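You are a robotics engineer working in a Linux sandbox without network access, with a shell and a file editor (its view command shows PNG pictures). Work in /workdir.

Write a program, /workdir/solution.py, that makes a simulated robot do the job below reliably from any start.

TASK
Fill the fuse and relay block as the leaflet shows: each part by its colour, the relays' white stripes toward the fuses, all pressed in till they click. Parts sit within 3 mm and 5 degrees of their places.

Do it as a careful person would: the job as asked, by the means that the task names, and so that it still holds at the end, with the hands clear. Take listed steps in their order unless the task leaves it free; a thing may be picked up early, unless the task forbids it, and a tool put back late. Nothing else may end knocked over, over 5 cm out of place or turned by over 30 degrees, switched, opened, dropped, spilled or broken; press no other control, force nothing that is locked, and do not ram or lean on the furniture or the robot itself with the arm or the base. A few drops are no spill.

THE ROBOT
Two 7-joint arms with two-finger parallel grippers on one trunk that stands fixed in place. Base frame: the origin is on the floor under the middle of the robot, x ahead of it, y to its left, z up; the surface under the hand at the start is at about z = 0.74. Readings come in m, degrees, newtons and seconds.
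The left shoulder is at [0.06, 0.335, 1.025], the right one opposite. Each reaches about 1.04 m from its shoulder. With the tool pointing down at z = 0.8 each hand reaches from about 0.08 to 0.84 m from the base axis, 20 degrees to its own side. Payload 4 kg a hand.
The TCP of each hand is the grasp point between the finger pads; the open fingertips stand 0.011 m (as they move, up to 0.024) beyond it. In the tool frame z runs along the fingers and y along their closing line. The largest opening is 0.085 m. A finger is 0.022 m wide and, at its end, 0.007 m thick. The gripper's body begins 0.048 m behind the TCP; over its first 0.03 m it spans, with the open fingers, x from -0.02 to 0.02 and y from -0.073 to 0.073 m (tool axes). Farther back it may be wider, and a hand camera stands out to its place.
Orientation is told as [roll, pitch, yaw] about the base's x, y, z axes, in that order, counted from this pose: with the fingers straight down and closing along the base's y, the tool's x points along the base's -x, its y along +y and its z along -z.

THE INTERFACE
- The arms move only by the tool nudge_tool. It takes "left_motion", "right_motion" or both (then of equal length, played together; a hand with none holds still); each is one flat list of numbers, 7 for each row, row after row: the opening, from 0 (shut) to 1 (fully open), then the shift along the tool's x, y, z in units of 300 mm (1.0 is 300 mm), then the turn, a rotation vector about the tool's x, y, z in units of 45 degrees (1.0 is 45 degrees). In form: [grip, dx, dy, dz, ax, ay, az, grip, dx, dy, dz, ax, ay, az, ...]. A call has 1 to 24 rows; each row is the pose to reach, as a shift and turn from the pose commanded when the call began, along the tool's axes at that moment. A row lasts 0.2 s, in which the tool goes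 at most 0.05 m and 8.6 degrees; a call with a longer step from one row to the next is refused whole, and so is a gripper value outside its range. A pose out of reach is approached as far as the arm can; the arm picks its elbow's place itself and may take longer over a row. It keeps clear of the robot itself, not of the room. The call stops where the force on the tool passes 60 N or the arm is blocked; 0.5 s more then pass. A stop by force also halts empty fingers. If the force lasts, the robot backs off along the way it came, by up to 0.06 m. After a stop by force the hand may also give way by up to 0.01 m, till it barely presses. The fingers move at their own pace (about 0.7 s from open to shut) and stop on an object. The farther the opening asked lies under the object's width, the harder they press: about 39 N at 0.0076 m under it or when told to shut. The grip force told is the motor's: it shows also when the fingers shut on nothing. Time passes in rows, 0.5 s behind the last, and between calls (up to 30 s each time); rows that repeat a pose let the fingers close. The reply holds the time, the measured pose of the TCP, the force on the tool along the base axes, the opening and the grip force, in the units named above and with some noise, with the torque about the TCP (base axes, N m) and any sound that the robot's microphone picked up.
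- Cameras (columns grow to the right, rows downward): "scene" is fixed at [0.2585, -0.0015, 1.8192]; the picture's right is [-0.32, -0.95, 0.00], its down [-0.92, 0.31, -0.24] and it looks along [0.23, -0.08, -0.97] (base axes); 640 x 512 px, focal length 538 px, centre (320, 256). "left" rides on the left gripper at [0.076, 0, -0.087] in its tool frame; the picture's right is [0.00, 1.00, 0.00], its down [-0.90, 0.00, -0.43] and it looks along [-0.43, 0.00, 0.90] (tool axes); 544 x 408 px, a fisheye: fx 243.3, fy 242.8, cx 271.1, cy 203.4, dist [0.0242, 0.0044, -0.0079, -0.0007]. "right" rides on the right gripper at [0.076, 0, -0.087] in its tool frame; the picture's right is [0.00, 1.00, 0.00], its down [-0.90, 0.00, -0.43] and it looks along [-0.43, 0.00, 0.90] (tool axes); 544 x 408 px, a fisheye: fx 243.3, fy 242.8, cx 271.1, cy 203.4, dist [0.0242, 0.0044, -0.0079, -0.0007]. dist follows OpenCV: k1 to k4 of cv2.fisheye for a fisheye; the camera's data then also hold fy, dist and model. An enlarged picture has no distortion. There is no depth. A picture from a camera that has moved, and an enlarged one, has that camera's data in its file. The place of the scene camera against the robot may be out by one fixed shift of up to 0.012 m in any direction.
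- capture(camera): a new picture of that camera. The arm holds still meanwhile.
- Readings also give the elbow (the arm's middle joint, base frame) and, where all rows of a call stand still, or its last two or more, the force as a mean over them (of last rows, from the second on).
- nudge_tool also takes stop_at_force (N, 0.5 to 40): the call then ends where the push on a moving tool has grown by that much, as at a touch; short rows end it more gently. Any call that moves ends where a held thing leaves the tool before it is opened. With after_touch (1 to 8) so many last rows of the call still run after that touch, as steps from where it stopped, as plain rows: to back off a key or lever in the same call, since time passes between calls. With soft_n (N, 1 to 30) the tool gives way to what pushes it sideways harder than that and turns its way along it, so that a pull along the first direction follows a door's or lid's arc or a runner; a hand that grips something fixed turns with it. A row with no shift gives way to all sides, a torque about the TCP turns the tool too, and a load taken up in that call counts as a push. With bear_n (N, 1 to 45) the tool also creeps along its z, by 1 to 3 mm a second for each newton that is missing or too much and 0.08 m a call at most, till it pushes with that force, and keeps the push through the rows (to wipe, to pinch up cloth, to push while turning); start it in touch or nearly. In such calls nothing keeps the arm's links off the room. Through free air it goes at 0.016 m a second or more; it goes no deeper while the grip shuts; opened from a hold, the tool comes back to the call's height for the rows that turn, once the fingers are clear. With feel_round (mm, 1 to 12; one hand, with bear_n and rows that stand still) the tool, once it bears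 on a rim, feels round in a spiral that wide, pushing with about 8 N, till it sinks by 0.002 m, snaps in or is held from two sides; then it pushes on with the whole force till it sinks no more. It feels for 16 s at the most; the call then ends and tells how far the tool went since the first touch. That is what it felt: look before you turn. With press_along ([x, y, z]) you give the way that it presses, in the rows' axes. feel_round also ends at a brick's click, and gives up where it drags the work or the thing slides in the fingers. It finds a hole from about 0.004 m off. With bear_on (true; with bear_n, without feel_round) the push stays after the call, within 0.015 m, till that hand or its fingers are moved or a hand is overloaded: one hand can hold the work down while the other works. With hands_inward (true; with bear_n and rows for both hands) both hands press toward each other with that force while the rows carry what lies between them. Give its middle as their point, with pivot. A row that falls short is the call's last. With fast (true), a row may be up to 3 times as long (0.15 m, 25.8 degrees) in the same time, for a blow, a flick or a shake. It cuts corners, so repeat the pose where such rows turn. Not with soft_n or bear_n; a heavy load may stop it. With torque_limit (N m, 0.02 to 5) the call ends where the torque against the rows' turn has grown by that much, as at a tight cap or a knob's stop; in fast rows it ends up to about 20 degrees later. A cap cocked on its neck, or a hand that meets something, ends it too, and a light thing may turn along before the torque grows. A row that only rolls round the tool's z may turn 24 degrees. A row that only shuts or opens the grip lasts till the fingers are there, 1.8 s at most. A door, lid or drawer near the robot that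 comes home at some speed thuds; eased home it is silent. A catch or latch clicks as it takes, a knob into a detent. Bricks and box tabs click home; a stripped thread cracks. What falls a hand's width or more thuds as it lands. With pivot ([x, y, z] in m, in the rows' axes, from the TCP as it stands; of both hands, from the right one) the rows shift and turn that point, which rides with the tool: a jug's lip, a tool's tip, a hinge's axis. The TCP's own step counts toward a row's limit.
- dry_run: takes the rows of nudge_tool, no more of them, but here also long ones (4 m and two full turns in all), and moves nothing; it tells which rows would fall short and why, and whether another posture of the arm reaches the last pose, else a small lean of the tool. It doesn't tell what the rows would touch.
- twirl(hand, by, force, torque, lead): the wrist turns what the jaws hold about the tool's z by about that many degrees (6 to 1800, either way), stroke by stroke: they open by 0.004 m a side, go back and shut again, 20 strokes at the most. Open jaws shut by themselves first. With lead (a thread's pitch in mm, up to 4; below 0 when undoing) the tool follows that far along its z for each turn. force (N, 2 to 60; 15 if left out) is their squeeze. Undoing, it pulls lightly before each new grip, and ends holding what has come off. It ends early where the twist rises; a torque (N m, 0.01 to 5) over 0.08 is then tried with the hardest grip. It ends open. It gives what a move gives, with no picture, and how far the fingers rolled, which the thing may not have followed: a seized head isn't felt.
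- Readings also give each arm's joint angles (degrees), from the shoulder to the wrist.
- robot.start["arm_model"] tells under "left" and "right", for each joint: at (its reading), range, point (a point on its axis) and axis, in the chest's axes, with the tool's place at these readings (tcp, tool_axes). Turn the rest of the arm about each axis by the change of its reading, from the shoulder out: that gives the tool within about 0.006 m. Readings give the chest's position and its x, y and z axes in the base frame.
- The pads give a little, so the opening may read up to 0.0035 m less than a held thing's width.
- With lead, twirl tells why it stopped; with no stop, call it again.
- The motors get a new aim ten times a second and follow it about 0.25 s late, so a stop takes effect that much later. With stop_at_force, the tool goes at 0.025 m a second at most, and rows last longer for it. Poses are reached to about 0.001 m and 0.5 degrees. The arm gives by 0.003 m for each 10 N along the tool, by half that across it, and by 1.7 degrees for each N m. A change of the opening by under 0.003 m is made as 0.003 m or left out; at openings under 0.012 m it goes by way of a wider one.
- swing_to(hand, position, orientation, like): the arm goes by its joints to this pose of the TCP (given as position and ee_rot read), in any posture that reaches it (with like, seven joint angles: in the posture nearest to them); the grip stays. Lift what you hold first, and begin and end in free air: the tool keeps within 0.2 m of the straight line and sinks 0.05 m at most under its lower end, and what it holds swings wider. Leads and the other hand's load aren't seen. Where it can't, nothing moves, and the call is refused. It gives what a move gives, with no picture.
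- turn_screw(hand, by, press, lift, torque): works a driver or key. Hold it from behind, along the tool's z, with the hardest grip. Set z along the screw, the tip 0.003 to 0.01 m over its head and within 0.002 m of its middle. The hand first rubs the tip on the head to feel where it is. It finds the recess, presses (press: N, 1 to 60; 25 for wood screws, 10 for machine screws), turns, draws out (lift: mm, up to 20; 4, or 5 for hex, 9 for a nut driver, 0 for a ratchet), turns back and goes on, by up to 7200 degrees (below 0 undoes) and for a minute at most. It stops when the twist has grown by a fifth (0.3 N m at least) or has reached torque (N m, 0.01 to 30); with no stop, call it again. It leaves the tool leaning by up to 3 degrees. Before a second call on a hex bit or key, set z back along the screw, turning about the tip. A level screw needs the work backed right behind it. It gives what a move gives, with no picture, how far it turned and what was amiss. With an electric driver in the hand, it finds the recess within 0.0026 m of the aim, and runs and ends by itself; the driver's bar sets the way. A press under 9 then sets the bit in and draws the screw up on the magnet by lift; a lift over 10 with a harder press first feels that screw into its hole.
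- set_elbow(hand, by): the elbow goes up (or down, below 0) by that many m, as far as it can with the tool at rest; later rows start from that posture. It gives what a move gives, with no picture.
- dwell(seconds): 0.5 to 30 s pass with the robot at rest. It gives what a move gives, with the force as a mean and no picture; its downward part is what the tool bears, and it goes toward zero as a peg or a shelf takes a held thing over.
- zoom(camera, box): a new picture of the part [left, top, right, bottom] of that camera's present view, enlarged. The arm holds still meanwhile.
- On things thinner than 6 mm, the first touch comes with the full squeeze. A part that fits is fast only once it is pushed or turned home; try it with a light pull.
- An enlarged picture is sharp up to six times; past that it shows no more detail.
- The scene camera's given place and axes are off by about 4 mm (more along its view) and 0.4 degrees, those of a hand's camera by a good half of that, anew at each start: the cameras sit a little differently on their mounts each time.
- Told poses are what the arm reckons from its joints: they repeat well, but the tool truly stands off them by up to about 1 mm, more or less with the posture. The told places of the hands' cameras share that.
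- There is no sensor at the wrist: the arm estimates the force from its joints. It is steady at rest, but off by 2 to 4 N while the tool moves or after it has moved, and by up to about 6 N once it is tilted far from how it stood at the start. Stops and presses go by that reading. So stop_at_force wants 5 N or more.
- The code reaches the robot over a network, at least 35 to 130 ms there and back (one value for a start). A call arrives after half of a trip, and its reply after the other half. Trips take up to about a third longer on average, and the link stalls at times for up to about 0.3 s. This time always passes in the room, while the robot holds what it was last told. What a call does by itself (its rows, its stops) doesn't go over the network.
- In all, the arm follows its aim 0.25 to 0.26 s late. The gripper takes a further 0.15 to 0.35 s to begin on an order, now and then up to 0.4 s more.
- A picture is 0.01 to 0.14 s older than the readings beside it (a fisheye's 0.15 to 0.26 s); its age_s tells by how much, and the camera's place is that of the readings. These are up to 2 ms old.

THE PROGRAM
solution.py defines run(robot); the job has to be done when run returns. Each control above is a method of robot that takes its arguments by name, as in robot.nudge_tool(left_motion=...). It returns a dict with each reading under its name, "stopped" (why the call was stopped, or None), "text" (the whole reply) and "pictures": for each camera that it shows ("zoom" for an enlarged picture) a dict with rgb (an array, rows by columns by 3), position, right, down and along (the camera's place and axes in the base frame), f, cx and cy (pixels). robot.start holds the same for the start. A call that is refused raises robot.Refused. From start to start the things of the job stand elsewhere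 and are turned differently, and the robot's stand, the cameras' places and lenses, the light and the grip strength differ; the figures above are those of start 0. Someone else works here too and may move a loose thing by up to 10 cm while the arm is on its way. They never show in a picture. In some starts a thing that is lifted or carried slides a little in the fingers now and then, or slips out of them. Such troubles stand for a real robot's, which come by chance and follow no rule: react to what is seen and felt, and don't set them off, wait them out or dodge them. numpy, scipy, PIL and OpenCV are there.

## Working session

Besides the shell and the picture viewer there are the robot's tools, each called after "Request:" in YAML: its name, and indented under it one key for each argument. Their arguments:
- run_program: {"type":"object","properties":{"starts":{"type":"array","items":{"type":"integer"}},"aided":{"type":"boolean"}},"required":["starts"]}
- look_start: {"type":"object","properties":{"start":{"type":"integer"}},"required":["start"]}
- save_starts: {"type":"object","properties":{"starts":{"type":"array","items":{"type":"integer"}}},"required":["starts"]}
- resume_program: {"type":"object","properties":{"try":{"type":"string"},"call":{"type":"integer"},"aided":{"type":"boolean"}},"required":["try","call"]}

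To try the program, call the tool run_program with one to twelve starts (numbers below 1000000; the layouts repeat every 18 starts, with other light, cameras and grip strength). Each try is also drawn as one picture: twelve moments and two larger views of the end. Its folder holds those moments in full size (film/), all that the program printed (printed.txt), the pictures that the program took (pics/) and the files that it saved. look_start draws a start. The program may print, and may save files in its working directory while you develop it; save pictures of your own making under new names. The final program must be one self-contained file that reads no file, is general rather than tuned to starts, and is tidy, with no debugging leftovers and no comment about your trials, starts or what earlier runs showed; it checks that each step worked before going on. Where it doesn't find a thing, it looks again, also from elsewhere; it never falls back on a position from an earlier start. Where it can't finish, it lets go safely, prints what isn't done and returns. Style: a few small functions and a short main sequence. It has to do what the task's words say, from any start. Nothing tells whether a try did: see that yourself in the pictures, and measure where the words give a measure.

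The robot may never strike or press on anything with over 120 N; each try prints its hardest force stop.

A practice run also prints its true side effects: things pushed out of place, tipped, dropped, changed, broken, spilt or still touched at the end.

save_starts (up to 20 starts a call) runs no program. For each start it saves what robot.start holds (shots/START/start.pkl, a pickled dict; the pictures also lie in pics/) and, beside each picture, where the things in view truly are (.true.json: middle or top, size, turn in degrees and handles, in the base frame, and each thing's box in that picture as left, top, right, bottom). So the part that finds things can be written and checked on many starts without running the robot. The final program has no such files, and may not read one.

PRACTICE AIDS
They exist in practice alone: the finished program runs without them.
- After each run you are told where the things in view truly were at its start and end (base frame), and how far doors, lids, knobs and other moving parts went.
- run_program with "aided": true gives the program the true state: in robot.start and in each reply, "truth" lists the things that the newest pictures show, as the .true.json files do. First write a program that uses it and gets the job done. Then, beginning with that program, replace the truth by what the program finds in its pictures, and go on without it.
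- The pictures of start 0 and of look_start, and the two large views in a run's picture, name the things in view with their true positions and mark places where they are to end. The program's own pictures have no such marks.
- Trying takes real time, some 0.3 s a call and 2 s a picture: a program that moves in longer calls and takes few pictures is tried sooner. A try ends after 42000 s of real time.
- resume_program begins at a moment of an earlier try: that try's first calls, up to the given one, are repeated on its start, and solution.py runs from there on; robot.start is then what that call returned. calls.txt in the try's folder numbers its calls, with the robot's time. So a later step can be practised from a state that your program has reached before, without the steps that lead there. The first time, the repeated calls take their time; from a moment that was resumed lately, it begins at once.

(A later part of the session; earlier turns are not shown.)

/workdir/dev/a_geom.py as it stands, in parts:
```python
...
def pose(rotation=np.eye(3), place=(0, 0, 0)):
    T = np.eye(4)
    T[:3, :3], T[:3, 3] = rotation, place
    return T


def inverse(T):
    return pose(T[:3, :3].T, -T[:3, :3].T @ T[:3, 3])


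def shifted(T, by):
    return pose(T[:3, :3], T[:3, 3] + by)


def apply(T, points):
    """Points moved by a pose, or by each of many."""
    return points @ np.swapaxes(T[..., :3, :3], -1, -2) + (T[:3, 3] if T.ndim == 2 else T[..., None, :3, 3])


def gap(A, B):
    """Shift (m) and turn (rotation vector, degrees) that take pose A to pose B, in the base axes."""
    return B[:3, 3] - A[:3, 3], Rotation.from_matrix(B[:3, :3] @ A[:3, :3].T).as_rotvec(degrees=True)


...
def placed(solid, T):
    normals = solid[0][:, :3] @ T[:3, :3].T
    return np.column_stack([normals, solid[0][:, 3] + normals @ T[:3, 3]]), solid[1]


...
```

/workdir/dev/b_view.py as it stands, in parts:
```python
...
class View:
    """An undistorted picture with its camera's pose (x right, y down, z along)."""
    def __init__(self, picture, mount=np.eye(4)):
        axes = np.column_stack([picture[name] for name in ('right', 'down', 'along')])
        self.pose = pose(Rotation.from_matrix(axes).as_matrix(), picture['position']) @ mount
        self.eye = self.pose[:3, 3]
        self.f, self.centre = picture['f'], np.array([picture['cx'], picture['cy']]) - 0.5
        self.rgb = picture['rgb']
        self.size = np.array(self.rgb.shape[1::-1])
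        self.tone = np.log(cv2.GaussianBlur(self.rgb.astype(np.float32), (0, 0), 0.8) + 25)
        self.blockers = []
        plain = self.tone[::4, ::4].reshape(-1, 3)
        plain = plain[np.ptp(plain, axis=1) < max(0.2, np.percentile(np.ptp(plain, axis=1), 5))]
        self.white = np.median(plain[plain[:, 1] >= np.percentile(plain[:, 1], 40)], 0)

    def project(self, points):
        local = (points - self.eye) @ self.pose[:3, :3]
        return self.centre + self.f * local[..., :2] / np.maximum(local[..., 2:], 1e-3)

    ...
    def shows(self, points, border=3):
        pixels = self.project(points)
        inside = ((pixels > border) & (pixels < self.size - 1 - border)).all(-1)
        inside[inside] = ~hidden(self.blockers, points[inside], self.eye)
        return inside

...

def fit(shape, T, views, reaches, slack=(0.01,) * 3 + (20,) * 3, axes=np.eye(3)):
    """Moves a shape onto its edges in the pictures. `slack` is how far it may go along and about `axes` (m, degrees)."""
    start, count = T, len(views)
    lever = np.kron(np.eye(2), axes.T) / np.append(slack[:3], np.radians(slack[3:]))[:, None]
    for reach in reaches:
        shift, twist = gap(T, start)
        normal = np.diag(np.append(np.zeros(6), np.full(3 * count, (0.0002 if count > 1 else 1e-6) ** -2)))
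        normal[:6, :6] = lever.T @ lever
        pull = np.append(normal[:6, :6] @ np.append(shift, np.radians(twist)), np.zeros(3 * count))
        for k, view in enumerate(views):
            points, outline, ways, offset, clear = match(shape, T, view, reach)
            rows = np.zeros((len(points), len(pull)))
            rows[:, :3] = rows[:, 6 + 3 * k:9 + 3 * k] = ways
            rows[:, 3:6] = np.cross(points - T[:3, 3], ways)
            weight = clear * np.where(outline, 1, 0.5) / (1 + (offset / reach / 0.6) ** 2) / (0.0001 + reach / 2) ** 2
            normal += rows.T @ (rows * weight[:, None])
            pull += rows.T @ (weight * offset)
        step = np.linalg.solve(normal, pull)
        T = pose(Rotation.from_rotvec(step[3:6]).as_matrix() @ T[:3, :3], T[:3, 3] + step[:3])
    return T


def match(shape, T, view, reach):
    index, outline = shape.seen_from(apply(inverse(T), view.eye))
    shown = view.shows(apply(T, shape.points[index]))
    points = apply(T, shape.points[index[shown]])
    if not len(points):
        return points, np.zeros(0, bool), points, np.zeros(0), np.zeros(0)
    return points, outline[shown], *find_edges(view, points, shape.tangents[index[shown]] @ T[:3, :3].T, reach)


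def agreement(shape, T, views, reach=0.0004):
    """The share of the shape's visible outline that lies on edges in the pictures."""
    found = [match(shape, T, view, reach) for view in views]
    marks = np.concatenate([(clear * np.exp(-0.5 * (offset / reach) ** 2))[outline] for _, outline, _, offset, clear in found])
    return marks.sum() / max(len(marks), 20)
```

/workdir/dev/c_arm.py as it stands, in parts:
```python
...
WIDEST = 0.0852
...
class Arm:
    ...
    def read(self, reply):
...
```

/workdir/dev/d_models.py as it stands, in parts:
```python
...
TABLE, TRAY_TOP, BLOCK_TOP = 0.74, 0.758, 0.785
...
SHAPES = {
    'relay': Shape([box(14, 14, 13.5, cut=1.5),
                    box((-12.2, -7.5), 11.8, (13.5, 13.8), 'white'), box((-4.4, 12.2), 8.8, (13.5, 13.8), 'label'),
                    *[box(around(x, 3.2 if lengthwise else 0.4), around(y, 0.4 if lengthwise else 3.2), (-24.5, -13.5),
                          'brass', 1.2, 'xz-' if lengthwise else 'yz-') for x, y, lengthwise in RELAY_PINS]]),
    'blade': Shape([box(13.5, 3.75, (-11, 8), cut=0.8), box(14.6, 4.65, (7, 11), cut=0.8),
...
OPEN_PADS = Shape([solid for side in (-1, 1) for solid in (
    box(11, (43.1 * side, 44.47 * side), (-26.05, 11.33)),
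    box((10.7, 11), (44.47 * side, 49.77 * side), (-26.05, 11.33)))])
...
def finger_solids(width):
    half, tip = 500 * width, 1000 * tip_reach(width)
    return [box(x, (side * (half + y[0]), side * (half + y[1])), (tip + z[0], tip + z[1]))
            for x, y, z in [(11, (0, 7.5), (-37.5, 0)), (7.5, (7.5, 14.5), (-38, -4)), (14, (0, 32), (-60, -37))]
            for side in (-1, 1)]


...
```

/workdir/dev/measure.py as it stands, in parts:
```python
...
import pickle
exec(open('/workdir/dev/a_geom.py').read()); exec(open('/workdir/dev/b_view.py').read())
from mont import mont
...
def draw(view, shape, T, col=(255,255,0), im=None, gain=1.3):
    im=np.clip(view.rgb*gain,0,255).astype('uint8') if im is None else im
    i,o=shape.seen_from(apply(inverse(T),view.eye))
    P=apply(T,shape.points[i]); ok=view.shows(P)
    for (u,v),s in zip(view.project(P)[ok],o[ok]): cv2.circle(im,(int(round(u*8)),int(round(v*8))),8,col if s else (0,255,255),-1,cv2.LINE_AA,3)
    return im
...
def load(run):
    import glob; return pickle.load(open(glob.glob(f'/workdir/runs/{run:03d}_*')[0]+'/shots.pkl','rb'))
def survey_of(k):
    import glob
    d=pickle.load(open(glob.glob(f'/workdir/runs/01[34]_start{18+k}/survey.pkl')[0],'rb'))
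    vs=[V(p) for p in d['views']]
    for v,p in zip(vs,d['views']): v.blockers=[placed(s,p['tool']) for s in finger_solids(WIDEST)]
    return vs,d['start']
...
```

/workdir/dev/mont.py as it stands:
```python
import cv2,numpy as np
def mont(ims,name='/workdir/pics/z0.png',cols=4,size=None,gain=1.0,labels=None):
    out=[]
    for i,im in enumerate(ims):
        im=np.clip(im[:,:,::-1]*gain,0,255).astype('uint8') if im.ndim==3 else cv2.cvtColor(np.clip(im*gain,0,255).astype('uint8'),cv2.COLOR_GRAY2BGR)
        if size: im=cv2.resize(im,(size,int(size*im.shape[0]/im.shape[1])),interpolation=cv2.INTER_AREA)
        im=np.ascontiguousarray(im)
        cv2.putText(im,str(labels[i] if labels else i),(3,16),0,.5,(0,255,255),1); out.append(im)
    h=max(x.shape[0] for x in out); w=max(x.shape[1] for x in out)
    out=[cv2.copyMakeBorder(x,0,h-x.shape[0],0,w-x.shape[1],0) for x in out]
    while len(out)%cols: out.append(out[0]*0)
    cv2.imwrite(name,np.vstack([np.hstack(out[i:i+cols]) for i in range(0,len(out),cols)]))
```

```bash
cd /workdir/dev; cat x_util.py
```

```text
import pickle, time
np.set_printoptions(precision=4, suppress=True, linewidth=200)
def tool(yaw, tilt, place=(0,0,0)): return pose(turn(Z,yaw)@turn(Y,-tilt)@POINTING_DOWN, place)
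def hop(A, T, safe=0.92):
    if A.pose[2,3]<safe-.002: A.move(shifted(A.pose,Z*(safe-A.pose[2,3])))
    H=shifted(T,Z*max(0,safe-T[2,3]))
    q,c=A.chain.posture([H,T],A.angles)
    if not np.isfinite(c): print('no posture'); return False
    try: A.swing(H,q)
    except A.robot.Refused as e: print(e); return False
    A.move(T); return True
def aim_at(P,yaw,tilt,dist,off):
    T=tool(yaw,tilt); R=T[:3,:3]; a=np.radians(off)
    return shifted(T,np.array(P)-R@np.array([-np.sin(a),0,np.cos(a)])*dist-R@LENS)
def ball(P,r): return np.array(P)+r*np.vstack([np.eye(3),-np.eye(3)])
class Spy:
    def __init__(s,robot): s.robot=robot; s.start=robot.start; s.Refused=robot.Refused; s.last=None
    def __getattr__(s,n):
        def f(**k):
            r=getattr(s.robot,n)(**k)
            if n=='zoom': s.last=r['pictures']['zoom']
            return r
        return f
SAVE=[]
def note(tag,**k): SAVE.append((tag,k)); pickle.dump(SAVE,open('shots.pkl','wb'))
def pic(v): return dict(rgb=v.rgb,pose=v.pose,f=v.f,centre=v.centre)
def extra(r): return {k:v for k,v in r.items() if not k.startswith(('left','right','chest')) and k not in('time','text','truth','pictures') and v is not None}
def truth(r,name,near):
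    ts=[t for t in r.get('truth',[]) if t['name'].startswith(name)]
    return min(ts,key=lambda t:np.linalg.norm(np.subtract(t['centre'],near))) if ts else None
def lie(az,up,P):
    u=turn(Z,az)@X
    R=np.column_stack([Z*np.sign(up),np.cross(u,Z*np.sign(up)),u]) if abs(up)==1 else np.column_stack([np.cross(Z*np.sign(up),u),Z*np.sign(up),u])
    return pose(R,P)
def in_hand(A,kind,H,tag=''):
    A.rest(); T=A.pose@H; v=A.look(ball(T[:3,3],.03)); v.blockers=[placed(s,A.pose) for s in finger_solids(A.width-.001)]
    T2=fit(SHAPES[kind],T,[v],[.0015]*3+[.0008]*3+[.0004]*3,(.004,.001,.004,1,8,1),A.pose[:3,:3])
    s,t=gap(T,T2); print(tag,'in hand',s@A.pose[:3,:3]*1e3,t@A.pose[:3,:3],round(agreement(SHAPES[kind],T2,[v]),2),'w',A.width)
    note('hand',kind=kind,view=pic(v),T=T2,T0=T,tool=A.pose,w=A.width)
    return inverse(A.pose)@T2
def descend(A,H,B,n,step=.001,fmax=25,zs=0):
    A.rest(); f0=A.force.copy(); log=[]
    for k in range(n):
        r=A.play([(-Z*step,np.zeros(3))]*3)
        p=apply(inverse(B),(A.pose@H)[:3,3])*1e3; f=A.force-f0
        log.append('%.1f,%.1f,%.1f:%.0f,%.0f,%.0f%s'%(p[0],p[1],p[2]-zs,*f,extra(r) or ''))
        if f[2]>fmax or r['stopped']: break
    print(' | '.join(log))
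def slant(T,alpha,ua,na,w):
    """tool pose on a lying part; lowest finger corner at ua along the axis from the origin and at height na (abs z)"""
    u=unit(T[:3,2]*[1,1,0]); a=np.radians(alpha)
    z=-(np.cos(a)*Z+np.sin(a)*u); x=np.sin(a)*Z-np.cos(a)*u
    c=T[:3,3]+ua*u; c[2]=na
    return pose(np.column_stack([x,np.cross(z,x),z]),c+.011*x-tip_reach(w)*z)
def close_look(A,kind,T,slack=(.01,.01,.0005,.3,.3,8)):
    A.rest(); v=A.look(ball(T[:3,3],.035)); v.blockers=[placed(s,A.pose) for s in finger_solids(A.width)]
    T2=fit(SHAPES[kind],T,[v],[.003]*3+[.002]*2+[.001]*2+[.0004]*3,slack); print(kind,'seen',gap(T,T2),round(agreement(SHAPES[kind],T2,[v]),2))
    note('part',kind=kind,view=pic(v),T=T2); return T2
def take(A,kind,T,make,w):
    A.grip(w+.012); hop(A,shifted(make(T),Z*.03-make(T)[:3,2]*.03)); T=close_look(A,kind,T)
    G=make(T); A.move(shifted(G,Z*.015)); A.move(G,pace=.01); print(' off',gap(A.pose,G),A.force); A.grip(0); H=inverse(A.pose)@T; print(' w',A.width)
    A.move(shifted(A.pose,Z*.05)); return in_hand(A,kind,H,'lifted')
def bear(A,H,S,n,rows=6,**k):
    r=A.play([(np.zeros(3),np.zeros(3))]*rows,bear_n=n,press_along=(-Z@A.pose[:3,:3]).tolist(),**k)
    s,t=gap(S,A.pose@H); print(' bear',n,'t',r['time'],(s*1e3).round(1),t.round(1),A.force,extra(r)); return r
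def push(A,H,S,d,pace=.002,**k):
    st=A.move(shifted(A.pose,-Z*d),pace=pace,**k); r=A.reply
    s,t=gap(S,A.pose@H); print(' push',d,'t',r['time'],(s*1e3).round(1),t.round(1),A.force,extra(r)); return r
def seat(B,kind,k,z,yaw=0): return B@pose(turn(Z,yaw),[*np.array(SOCKETS[kind][k])/1e3,z])
```

View /workdir/start0/pics/000_scene.png

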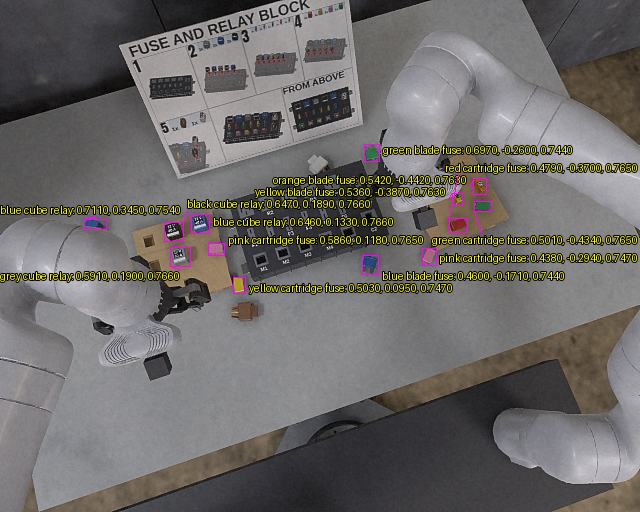

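```bash
cd /workdir; head -40 truth.txt; ls runs; ls runs/014_start30; cat dev/t2.py; nproc
```

```text
--- 0 16
  black cube relay       [0.549, 0.368, 0.754] -132.0 90 [0.74, 0.768] []
  blue cube relay        [0.711, 0.345, 0.754] -122.0 90 [0.74, 0.768] []
  grey cube relay        [0.591, 0.19, 0.766] -91.0 0 [0.747, 0.785] []
  black cube relay       [0.647, 0.189, 0.766] -91.0 0 [0.747, 0.785] []
  blue cube relay        [0.646, 0.133, 0.766] -91.0 0 [0.747, 0.785] []
  yellow blade fuse      [0.536, -0.387, 0.763] -84.0 0 [0.746, 0.78] []
  red blade fuse         [0.726, -0.437, 0.744] -136.0 90 [0.74, 0.749] []
  green blade fuse       [0.697, -0.26, 0.744] -3.0 90 [0.74, 0.749] []
  orange blade fuse      [0.542, -0.442, 0.763] -84.0 0 [0.746, 0.78] []
  yellow blade fuse      [0.674, -0.367, 0.744] -1.0 90 [0.74, 0.749] []
  blue blade fuse        [0.46, -0.171, 0.744] 147.0 90 [0.74, 0.749] []
  green cartridge fuse   [0.501, -0.434, 0.765] 162.0 90 [0.758, 0.773] []
  pink cartridge fuse    [0.586, 0.118, 0.765] -12.0 90 [0.758, 0.773] []
  yellow cartridge fuse  [0.503, 0.095, 0.747] 81.0 90 [0.74, 0.755] []
  pink cartridge fuse    [0.438, -0.294, 0.747] 46.0 90 [0.74, 0.755] []
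  red cartridge fuse     [0.479, -0.37, 0.765] 1.0 90 [0.758, 0.773] []
--- 1 16
  black cube relay       [0.586, 0.529, 0.754] -157.0 90 [0.74, 0.768] []
  blue cube relay        [0.768, 0.446, 0.754] 61.0 90 [0.74, 0.768] []
  grey cube relay        [0.562, 0.42, 0.766] -91.0 0 [0.747, 0.785] []
  black cube relay       [0.685, 0.409, 0.754] 124.0 90 [0.74, 0.768] []
  blue cube relay        [0.617, 0.363, 0.766] -91.0 0 [0.747, 0.785] []
  yellow blade fuse      [0.547, -0.156, 0.763] -90.0 0 [0.746, 0.78] []
  red blade fuse         [0.798, -0.213, 0.744] -53.0 90 [0.74, 0.749] []
  green blade fuse       [0.703, -0.055, 0.744] -156.0 90 [0.74, 0.749] []
  orange blade fuse      [0.487, -0.328, 0.744] -69.0 90 [0.74, 0.749] []
  yellow blade fuse      [0.827, -0.147, 0.744] 25.0 90 [0.74, 0.749] []
  blue blade fuse        [0.547, -0.1, 0.763] -90.0 0 [0.746, 0.78] []
  green cartridge fuse   [0.487, -0.269, 0.747] -176.0 90 [0.74, 0.755] []
  pink cartridge fuse    [0.548, 0.339, 0.765] -34.0 90 [0.758, 0.773] []
  yellow cartridge fuse  [0.511, 0.348, 0.765] 16.0 90 [0.758, 0.773] []
  pink cartridge fuse    [0.472, -0.115, 0.765] 147.0 90 [0.758, 0.773] []
  red cartridge fuse     [0.491, -0.156, 0.772] -90.0 0 [0.758, 0.787] []
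--- 2 16
  black cube relay       [0.585, 0.411, 0.766] -90.0 0 [0.747, 0.785] []
  blue cube relay        [0.809, 0.366, 0.754] 178.0 90 [0.74, 0.768] []
  grey cube relay        [0.585, 0.355, 0.766] -90.0 0 [0.747, 0.785] []
  black cube relay       [0.733, 0.359, 0.754] -57.0 90 [0.74, 0.768] []
  blue cube relay        [0.713, 0.29, 0.754] -112.0 90 [0.74, 0.768] []
002_start1
003_start0
004_start0
005_start0
006_start12
007_start0
008_start0
009_start0
010_start0
011_start18
011_start19
011_start20
012_start18
013_start18
013_start19
013_start20
013_start21
013_start22
013_start23
013_start24
013_start25
013_start26
013_start27
013_start28
013_start29
014_start30
014_start31
014_start32
014_start33
014_start34
014_start35
calls.txt
film
film.png
pics
printed.txt
solution.py
survey.pkl
exec(open('measure.py').read())
import glob,json
F=pickle.load(open('fixed.pkl','rb'))
ims=[];lab=[]
for k in range(18):
    d=glob.glob(f'/workdir/runs/01[34]_start{18+k}')[0]
    S=pickle.load(open(d+'/survey.pkl','rb')); files=sorted(glob.glob(d+'/pics/*zoom*.json'))
    vs,_=survey_of(k); p=F[k][0][2][:2,3]; B=pose(place=[.585 if p[0]<.61 else .635,min((-.056,.044,.094,.144),key=lambda y:abs(y-p[1])),BLOCK_TOP])
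    print(k,end=' ')
    for a,(j,i) in enumerate(((2,0),(16,12))):
        J=json.load(open(files[j])); told=pose(np.column_stack([J[n] for n in('right','down','along')]),J['position'])
        tool=S['views'][i]['tool']; s,t=gap(told,S['views'][i]['pose'])
        print('LR'[a],(s@tool[:3,:3]*1e3).round(1),(t@tool[:3,:3]).round(2),end=' ')
        v=vs[10+12*a]; T=fit(SHAPES['block'],pose(place=[*p,BLOCK_TOP]),[v],[.004,.003,.002,.001,.001],FLAT)
        print('err',(gap(B,T)[0]@tool[:3,:3]*1e3).round(1)[:2],round(gap(B,T)[1][2],2),end=' ')
    print()
print(len(files),J)
2
```

```bash
cd /workdir/dev; cat > t3.py <<'E'
exec(open('measure.py').read())
import sys
vs,_=survey_of(int(sys.argv[1])); mont([v.rgb for v in vs],cols=6,size=330,gain=1.2)
E
python t3.py 4
```

```text
(no output)
```

View /workdir/pics/z0.png

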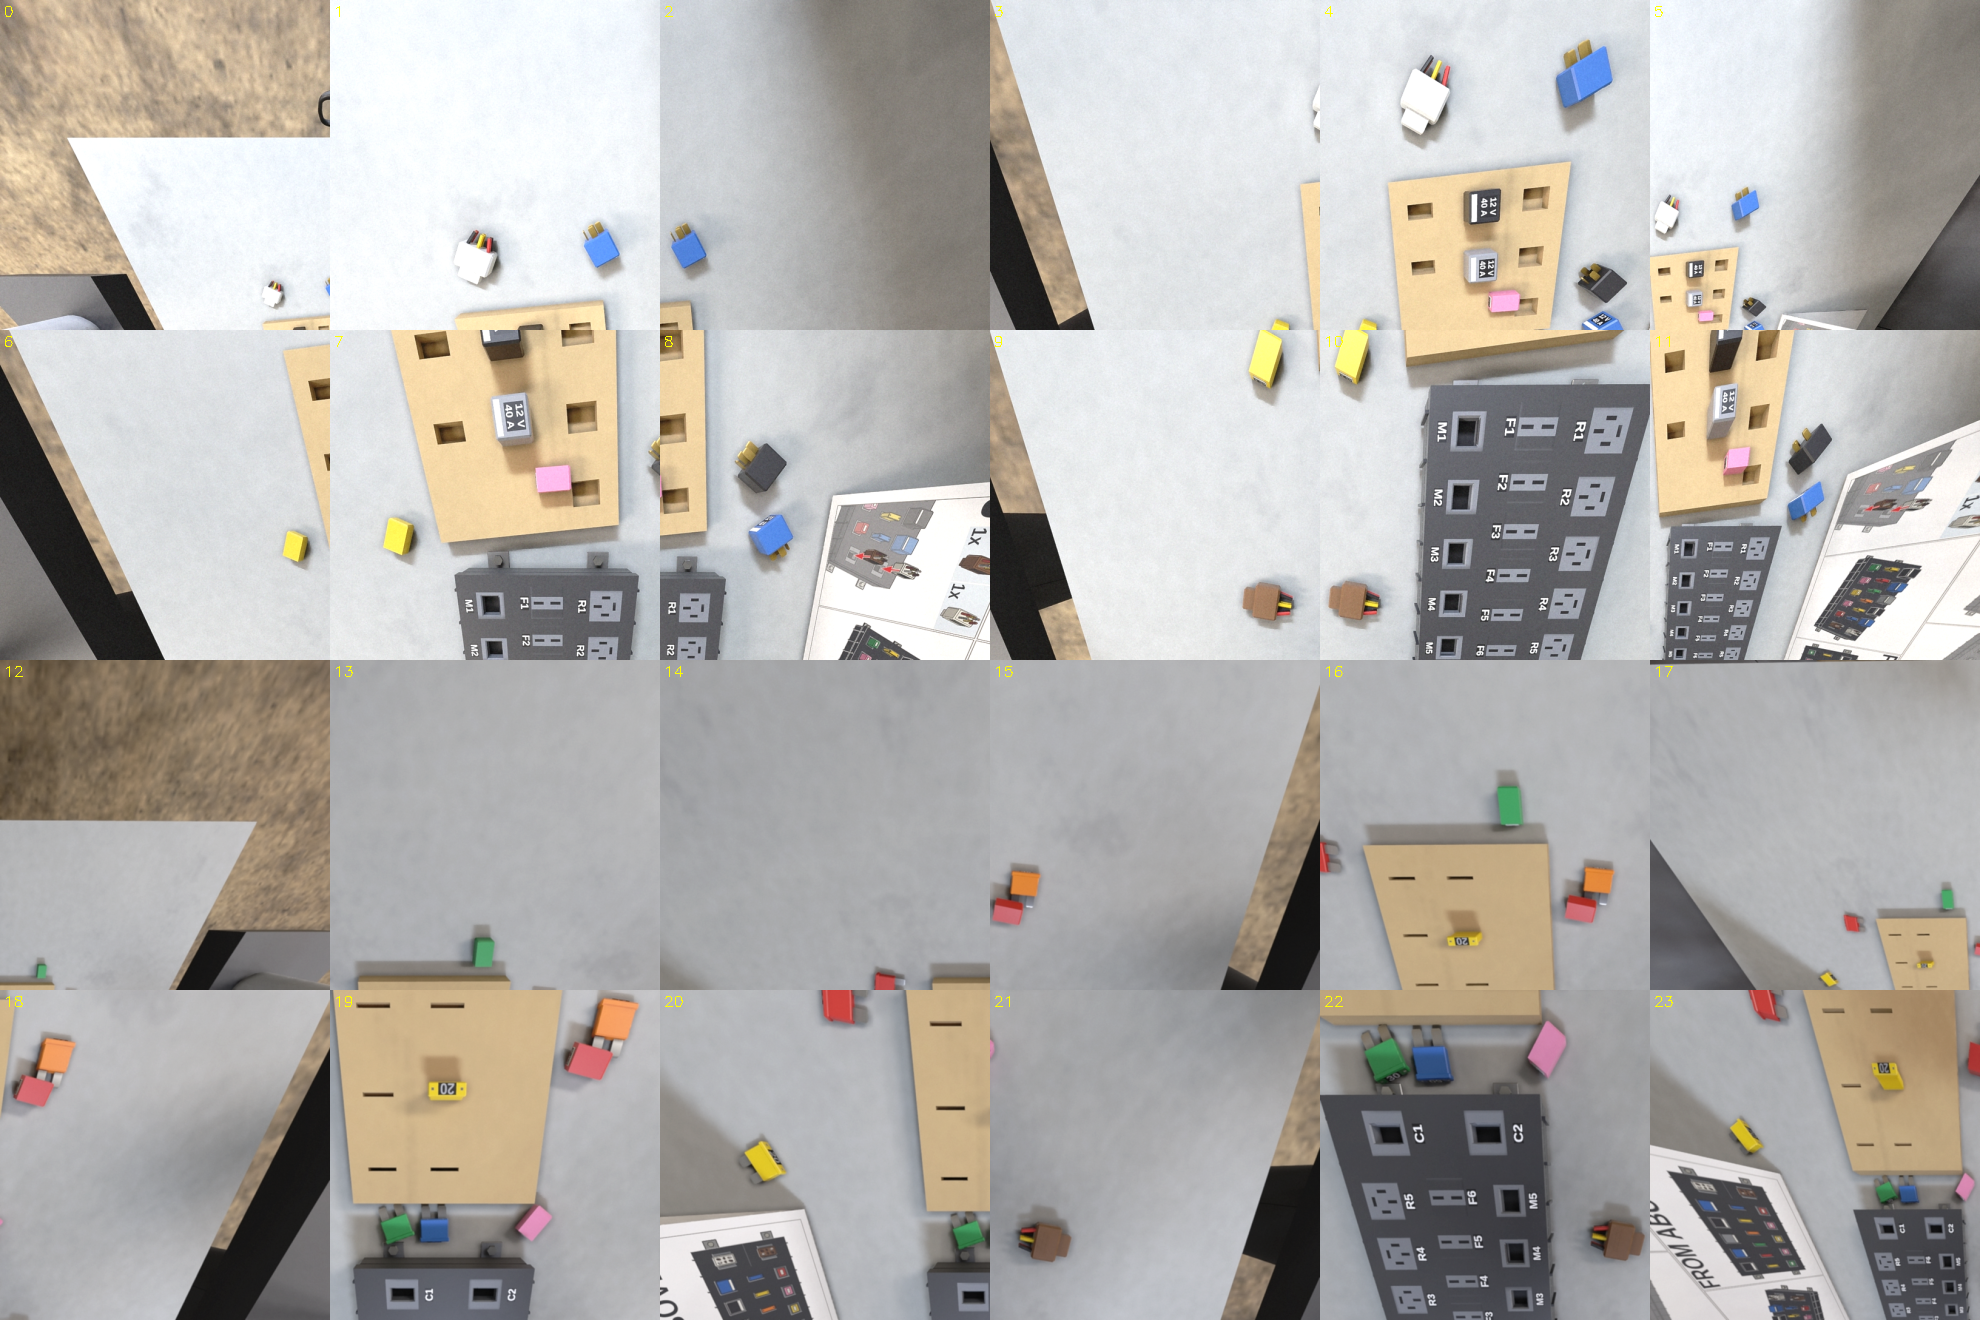

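```bash
cd /workdir/dev; python - <<'E'
s=open('b_view.py').read()
a=s.index('def fit('); b=s.index('def match(')
s=s[:a]+'''def pulls(shape, T, view, reach):
    """Weighted equations for the small motion (see `lever`) that takes a shape onto its edges in one picture."""
    points, outline, ways, offset, clear = match(shape, T, view, reach)
    weight = np.sqrt(clear * np.where(outline, 1, 0.5) / (1 + (offset / reach / 0.6) ** 2)) / (0.0001 + reach / 2)
    return np.hstack([ways, np.cross(points, ways)]) * weight[:, None], offset * weight


def lever(T):
    """Turns a small shift (m) and turn (degrees) in a frame's axes into a motion about the base's origin."""
    R = np.radians(T[:3, :3])
    return np.block([[T[:3, :3], np.cross(T[:3, 3], R.T).T], [np.zeros((3, 3)), R]])


def motion(step):
    return pose(Rotation.from_rotvec(step[3:6], degrees=True).as_matrix(), step[:3])


def solve(equations, slack, drift):
    """The least-squares step, for unknowns that have drifted from their first values and are held to them by `slack`."""
    rows, sides = zip(*equations, (np.diag(1 / np.array(slack)), -np.array(drift) / slack))
    return np.linalg.lstsq(np.vstack(rows) * slack, np.concatenate(sides), rcond=None)[0] * slack


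def fit(shape, T, views, reaches, slack=(0.01,) * 3 + (20,) * 3, axes=np.eye(3)):
    """Moves a shape onto its edges in the pictures. `slack` is how far it may go along and about `axes` (m, degrees)."""
    drift = np.zeros(6 + 3 * len(views))
    slack = np.append(slack, np.full(3 * len(views), 0.0002 if len(views) > 1 else 1e-6))
    for reach in reaches:
        frame, equations = pose(axes, T[:3, 3]), []
        for view, own in zip(views, np.eye(len(views))):
            rows, sides = pulls(shape, T, view, reach)
            equations.append((np.hstack([rows @ lever(frame), np.kron(own, rows[:, :3])]), sides))
        step = solve(equations, slack, drift)
        drift[:6] += step[:6]
        T = frame @ motion(step) @ inverse(frame) @ T
    return T


'''+s[b:]
s=s.replace('''        self.pose = pose(Rotation.from_matrix(axes).as_matrix(), picture['position']) @ mount
        self.eye = self.pose[:3, 3]
''','''        self.told = pose(Rotation.from_matrix(axes).as_matrix(), picture['position'])
        self.mount(mount)
''').replace('''    def project(self''','''    def mount(self, correction):
        self.pose = self.told @ correction
        self.eye = self.pose[:3, 3]

    def project(self''')
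open('b_view.py','w').write(s)
E
cat > t4.py <<'E'
exec(open('measure.py').read())
import glob,json
from PIL import Image
F=pickle.load(open('fixed.pkl','rb'))
def raw(k):
    d=glob.glob(f'/workdir/runs/01[34]_start{18+k}')[0]
    S=pickle.load(open(d+'/survey.pkl','rb')); files=sorted(glob.glob(d+'/pics/*zoom*.json')); out=[]
    for f in files:
        J=json.load(open(f)); J['rgb']=np.array(Image.open(f[:-5]+'.png').convert('RGB')); out.append(J)
    return S,out
def calib(pads,tool,views,block,mount):
    drift=np.zeros(12); slack=(0.003,)*3+(0.3,)*3+(0.01,0.01,0.0005,0.05,0.05,2)
    for reach in [.003,.002,.002,.001,.001,.0006,.0006,.0004,.0004]:
        eq=[]
        for view in pads+views:
            view.mount(mount)
            rows,sides=pulls(OPEN_PADS,tool,view,min(reach,.001)) if view in pads else pulls(SHAPES['block'],block,view,reach)
            eq.append((np.hstack([-rows@lever(view.pose),rows@lever(block)*(view in views)]),sides))
        step=solve(eq,slack,drift); drift+=step
        mount=mount@motion(step); block=block@motion(step[6:])
    return mount,block,drift
if __name__=='__main__':
  for k in range(18):
    S,P=raw(k); p=F[k][0][2][:2,3]; B=pose(place=[.585 if p[0]<.61 else .635,min((-.056,.044,.094,.144),key=lambda y:abs(y-p[1])),BLOCK_TOP])
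    print(k,end=' ')
    for a in (0,1):
        vs=[View(J) for J in P[14*a:14*a+14]]; t=S['views'][12*a]
        cam=inverse(t['tool'])@vs[2].told; tool=vs[0].told@inverse(cam); m0=inverse(vs[2].told)@t['pose']
        for v in vs[2:]: v.blockers=[placed(s,v.told@inverse(cam)) for s in finger_solids(WIDEST)]
        m,T,dr=calib(vs[:2],tool,vs[2:],F[k][0][2],m0)
        print('LR'[a],(dr[:3]*1e3).round(1),dr[3:6].round(2),'err',(gap(B,T)[0]*1e3).round(1),round(gap(B,T)[1][2],2),end=' ')
    print()
E
python t4.py
```

```text
0 L [ 0.2  0.9 -2.5] [ 0.06  0.01 -0.07] err [0.2 1.  0.8] -0.01 R [-0.2  0.  -0.3] [0.17 0.02 0.1 ] err [ 0.6 -0.6  0.3] 0.02 
1 L [-0.   0.  -1.5] [-0.09 -0.01  0.3 ] err [ 0.3 -1.1 -0.4] -0.21 R [ 0.2  0.3 -0.2] [0.3  0.05 0.09] err [-0.7 -1.7 -0.4] -0.0 
2 L [ 0.   0.6 -2.3] [-0.1  -0.09 -0.07] err [ 0.1  0.2 -0.4] 0.03 R [-0.2  0.2 -0.5] [ 0.25 -0.14  0.09] err [ 0.8 -2.6 -0.3] -0.09 
3 L [ 0.4 -0.1  0. ] [ 0.   -0.09  0.22] err [-0.6 -0.7 -0.1] -0.11 R [0.7 1.7 0.1] [0.17 0.01 0.1 ] err [-0.8 -1.1  0. ] -0.01 
4 L [0.5 0.6 0.2] [ 0.3  -0.25 -0.04] err [ 2.2 -3.4 -2.6] -0.07 R [1.  0.1 2.7] [ 0.12 -0.04  0.44] err [ 0.3 -2.4  1.6] -0.11 
5 L [ 0.4 -0.  -0.4] [-0.07 -0.11  0.06] err [0.8 0.8 0.5] 0.01 R [-0.1  0.4 -0.8] [ 0.52 -0.04 -0.08] err [ 0.2 -2.1  0.1] -0.05 
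6 L [-0.1 -0.1 -0.1] [ 0.1  -0.09 -0.32] err [0.3 1.2 0.5] 0.02 R [-0.6  0.4 -0.8] [0.06 0.06 0.17] err [0.  0.  0.8] 0.05 
7 L [-0.1  0.5 -2. ] [-0.17  0.18  0.11] err [1.2 1.4 0. ] 0.2 R [-0.2  0.4 -0.3] [-0.01  0.03 -0.01] err [ 0.1 -0.7  0.5] -0.04 
8 L [ 0.5 -1.2 -2. ] [-0.1   0.18 -0.32] err [0.  0.9 0.1] 0.07 R [ 0.  -0.7 -0.1] [-0.3   0.3   0.31] err [-0.5  0.4  0.9] 0.01 
9 L [ 0.3  0.5 -0.5] [ 0.23 -0.19  0.  ] err [0.1 0.2 0. ] -0.0 R [-0.3 -0.2 -0.2] [ 0.09  0.1  -0.11] err [-0.1 -1.  -0.1] 0.05 
10 L [ 0.   0.4 -1.8] [-0.22  0.1   0.14] err [ 0.8 -5.2  0.6] 0.0 R [1.4 1.5 1. ] [-0.09 -0.19 -0.15] err [ 1.1 -2.7 -0.2] -0.03 
11 L [-0.1 -0.4 -0.6] [-0.01  0.1   0.28] err [0.7 0.3 0.4] 0.02 R [ 0.3 -0.3 -0.4] [ 0.14 -0.16  0.  ] err [-0.1 -2.1 -0.1] 0.04 
12 L [ 0.7 -0.5 -1.7] [ 0.02 -0.05 -0.13] err [-0.4 -0.   0.5] 0.01 R [0.1 0.4 0. ] [ 0.2  -0.17 -0.39] err [ 0.4 -2.4  0.1] 0.08 
13 L [-0.9  0.9 -2.2] [ 0.17  0.34 -0.16] err [0.2 1.4 0.6] 0.05 R [ 0.2 -0.7  0.2] [-0.18 -0.05 -0.17] err [ 0.2 -0.3  0.7] -0.02 
14 L [ 0.8 -0.3 -0.3] [-0.06 -0.13  0.14] err [0.3 0.1 0.4] -0.03 R [ 0.5  0.1 -0.7] [ 0.16 -0.02  0.19] err [-0.3 -1.1  0.7] 0.06 
15 L [0.5 0.  0.2] [-0.01 -0.24  0.19] err [ 1.3 -2.1 -2.5] 0.02 R [ 0.2 -0.5 -0.5] [ 0.04 -0.09 -0.01] err [-0.4 -0.9  0.4] -0.01 
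16 L [-0.3  0.2 -1.4] [ 0.11  0.12 -0.2 ] err [0.2 0.9 0.5] 0.1 R [ 0.3  0.1 -0.3] [ 0.08 -0.02  0.05] err [-0.2 -0.9  0.2] -0.01 
17 L [ 0.1 -1.   1.7] [0.02 0.03 0.12] err [-0.1  0.2  0.5] -0.12 R [ 0.7  0.5 -1.7] [ 0.08 -0.24  0.16] err [ 0.8 -2.6  0.4] -0.16 
```

```bash
cd /workdir/dev; cat > t5.py <<'E'
exec(open('t4.py').read().split("if __name__")[0])
ims=[]
for k,a in ((2,1),(4,0),(10,0),(17,1)):
    S,P=raw(k); p=F[k][0][2][:2,3]; B=pose(place=[.585 if p[0]<.61 else .635,min((-.056,.044,.094,.144),key=lambda y:abs(y-p[1])),BLOCK_TOP])
    vs=[View(J) for J in P[14*a:14*a+14]]; t=S['views'][12*a]
    cam=inverse(t['tool'])@vs[2].told; tool=vs[0].told@inverse(cam); m0=inverse(vs[2].told)@t['pose']
    print(k,a,m0[:3,3].round(4))
    for v in vs: v.mount(m0)
    for v in vs[:2]: ims.append(draw(v,OPEN_PADS,tool))
    for i in (9,12):
        ims.append(draw(vs[i],SHAPES['block'],B))
    for i,v in enumerate(vs[2:]):
        if v.shows(apply(B,SHAPES['block'].points)).sum()>150:
            T=B
            best=max((fit(SHAPES['block'],shifted(B,[dx,dy,0]),[v],[.002,.001,.001,.0006,.0004,.0004],FLAT) for dx in (-.003,0,.003) for dy in (-.004,-.002,0,.002,.004)),key=lambda T:agreement(SHAPES['block'],T,[v]))
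            s,t=gap(B,best); print('  ',i,v.eye.round(2),(s*1e3).round(1),t.round(2),round(agreement(SHAPES['block'],best,[v]),2))
mont(ims,cols=4,size=480)
E
python t5.py
```

```text
2 1 [ 0.0001 -0.0004  0.0008]
   9 [ 0.52 -0.08  1.09] [-0.2 -1.2 -0. ] [ 0.   -0.    0.04] 0.88
   10 [ 0.52 -0.08  1.09] [-0.3 -1.2 -0. ] [0.   0.   0.03] 0.89
   11 [ 0.52 -0.08  1.09] [-0.3 -1.1 -0. ] [ 0.    0.   -0.03] 0.81
4 0 [-0.0013  0.0002  0.0004]
   7 [0.65 0.22 1.09] [ 3.1 -3.4 -0. ] [-0.   -0.   -0.08] 0.71
   8 [0.65 0.22 1.09] [ 3.1 -3.7  0. ] [-0.    0.    0.14] 0.87
   10 [0.52 0.07 1.09] [ 2.2 -4.2 -0. ] [-0.    0.    0.16] 0.65
   11 [0.52 0.07 1.09] [ 2.5 -4.3 -0. ] [-0.    0.    0.19] 0.61
10 0 [ 0.0006 -0.0007 -0.0022]
   9 [0.52 0.08 1.09] [-0.1 -0.3 -0. ] [ 0.   -0.   -0.13] 0.83
   10 [0.52 0.08 1.09] [-0.6 -0.4 -0. ] [-0.    0.   -0.13] 0.79
   11 [0.52 0.08 1.09] [-0.6 -0.4 -0. ] [-0.   0.  -0.2] 0.7
17 1 [ 0.002   0.0005 -0.0015]
   9 [ 0.52 -0.08  1.09] [ 0.1 -1.9 -0. ] [ 0.   -0.    0.07] 0.85
   10 [ 0.52 -0.08  1.09] [-0.2 -1.9 -0. ] [0.   0.   0.06] 0.77
   11 [ 0.52 -0.08  1.09] [-0.6 -1.8 -0. ] [0.   0.   0.04] 0.79
```

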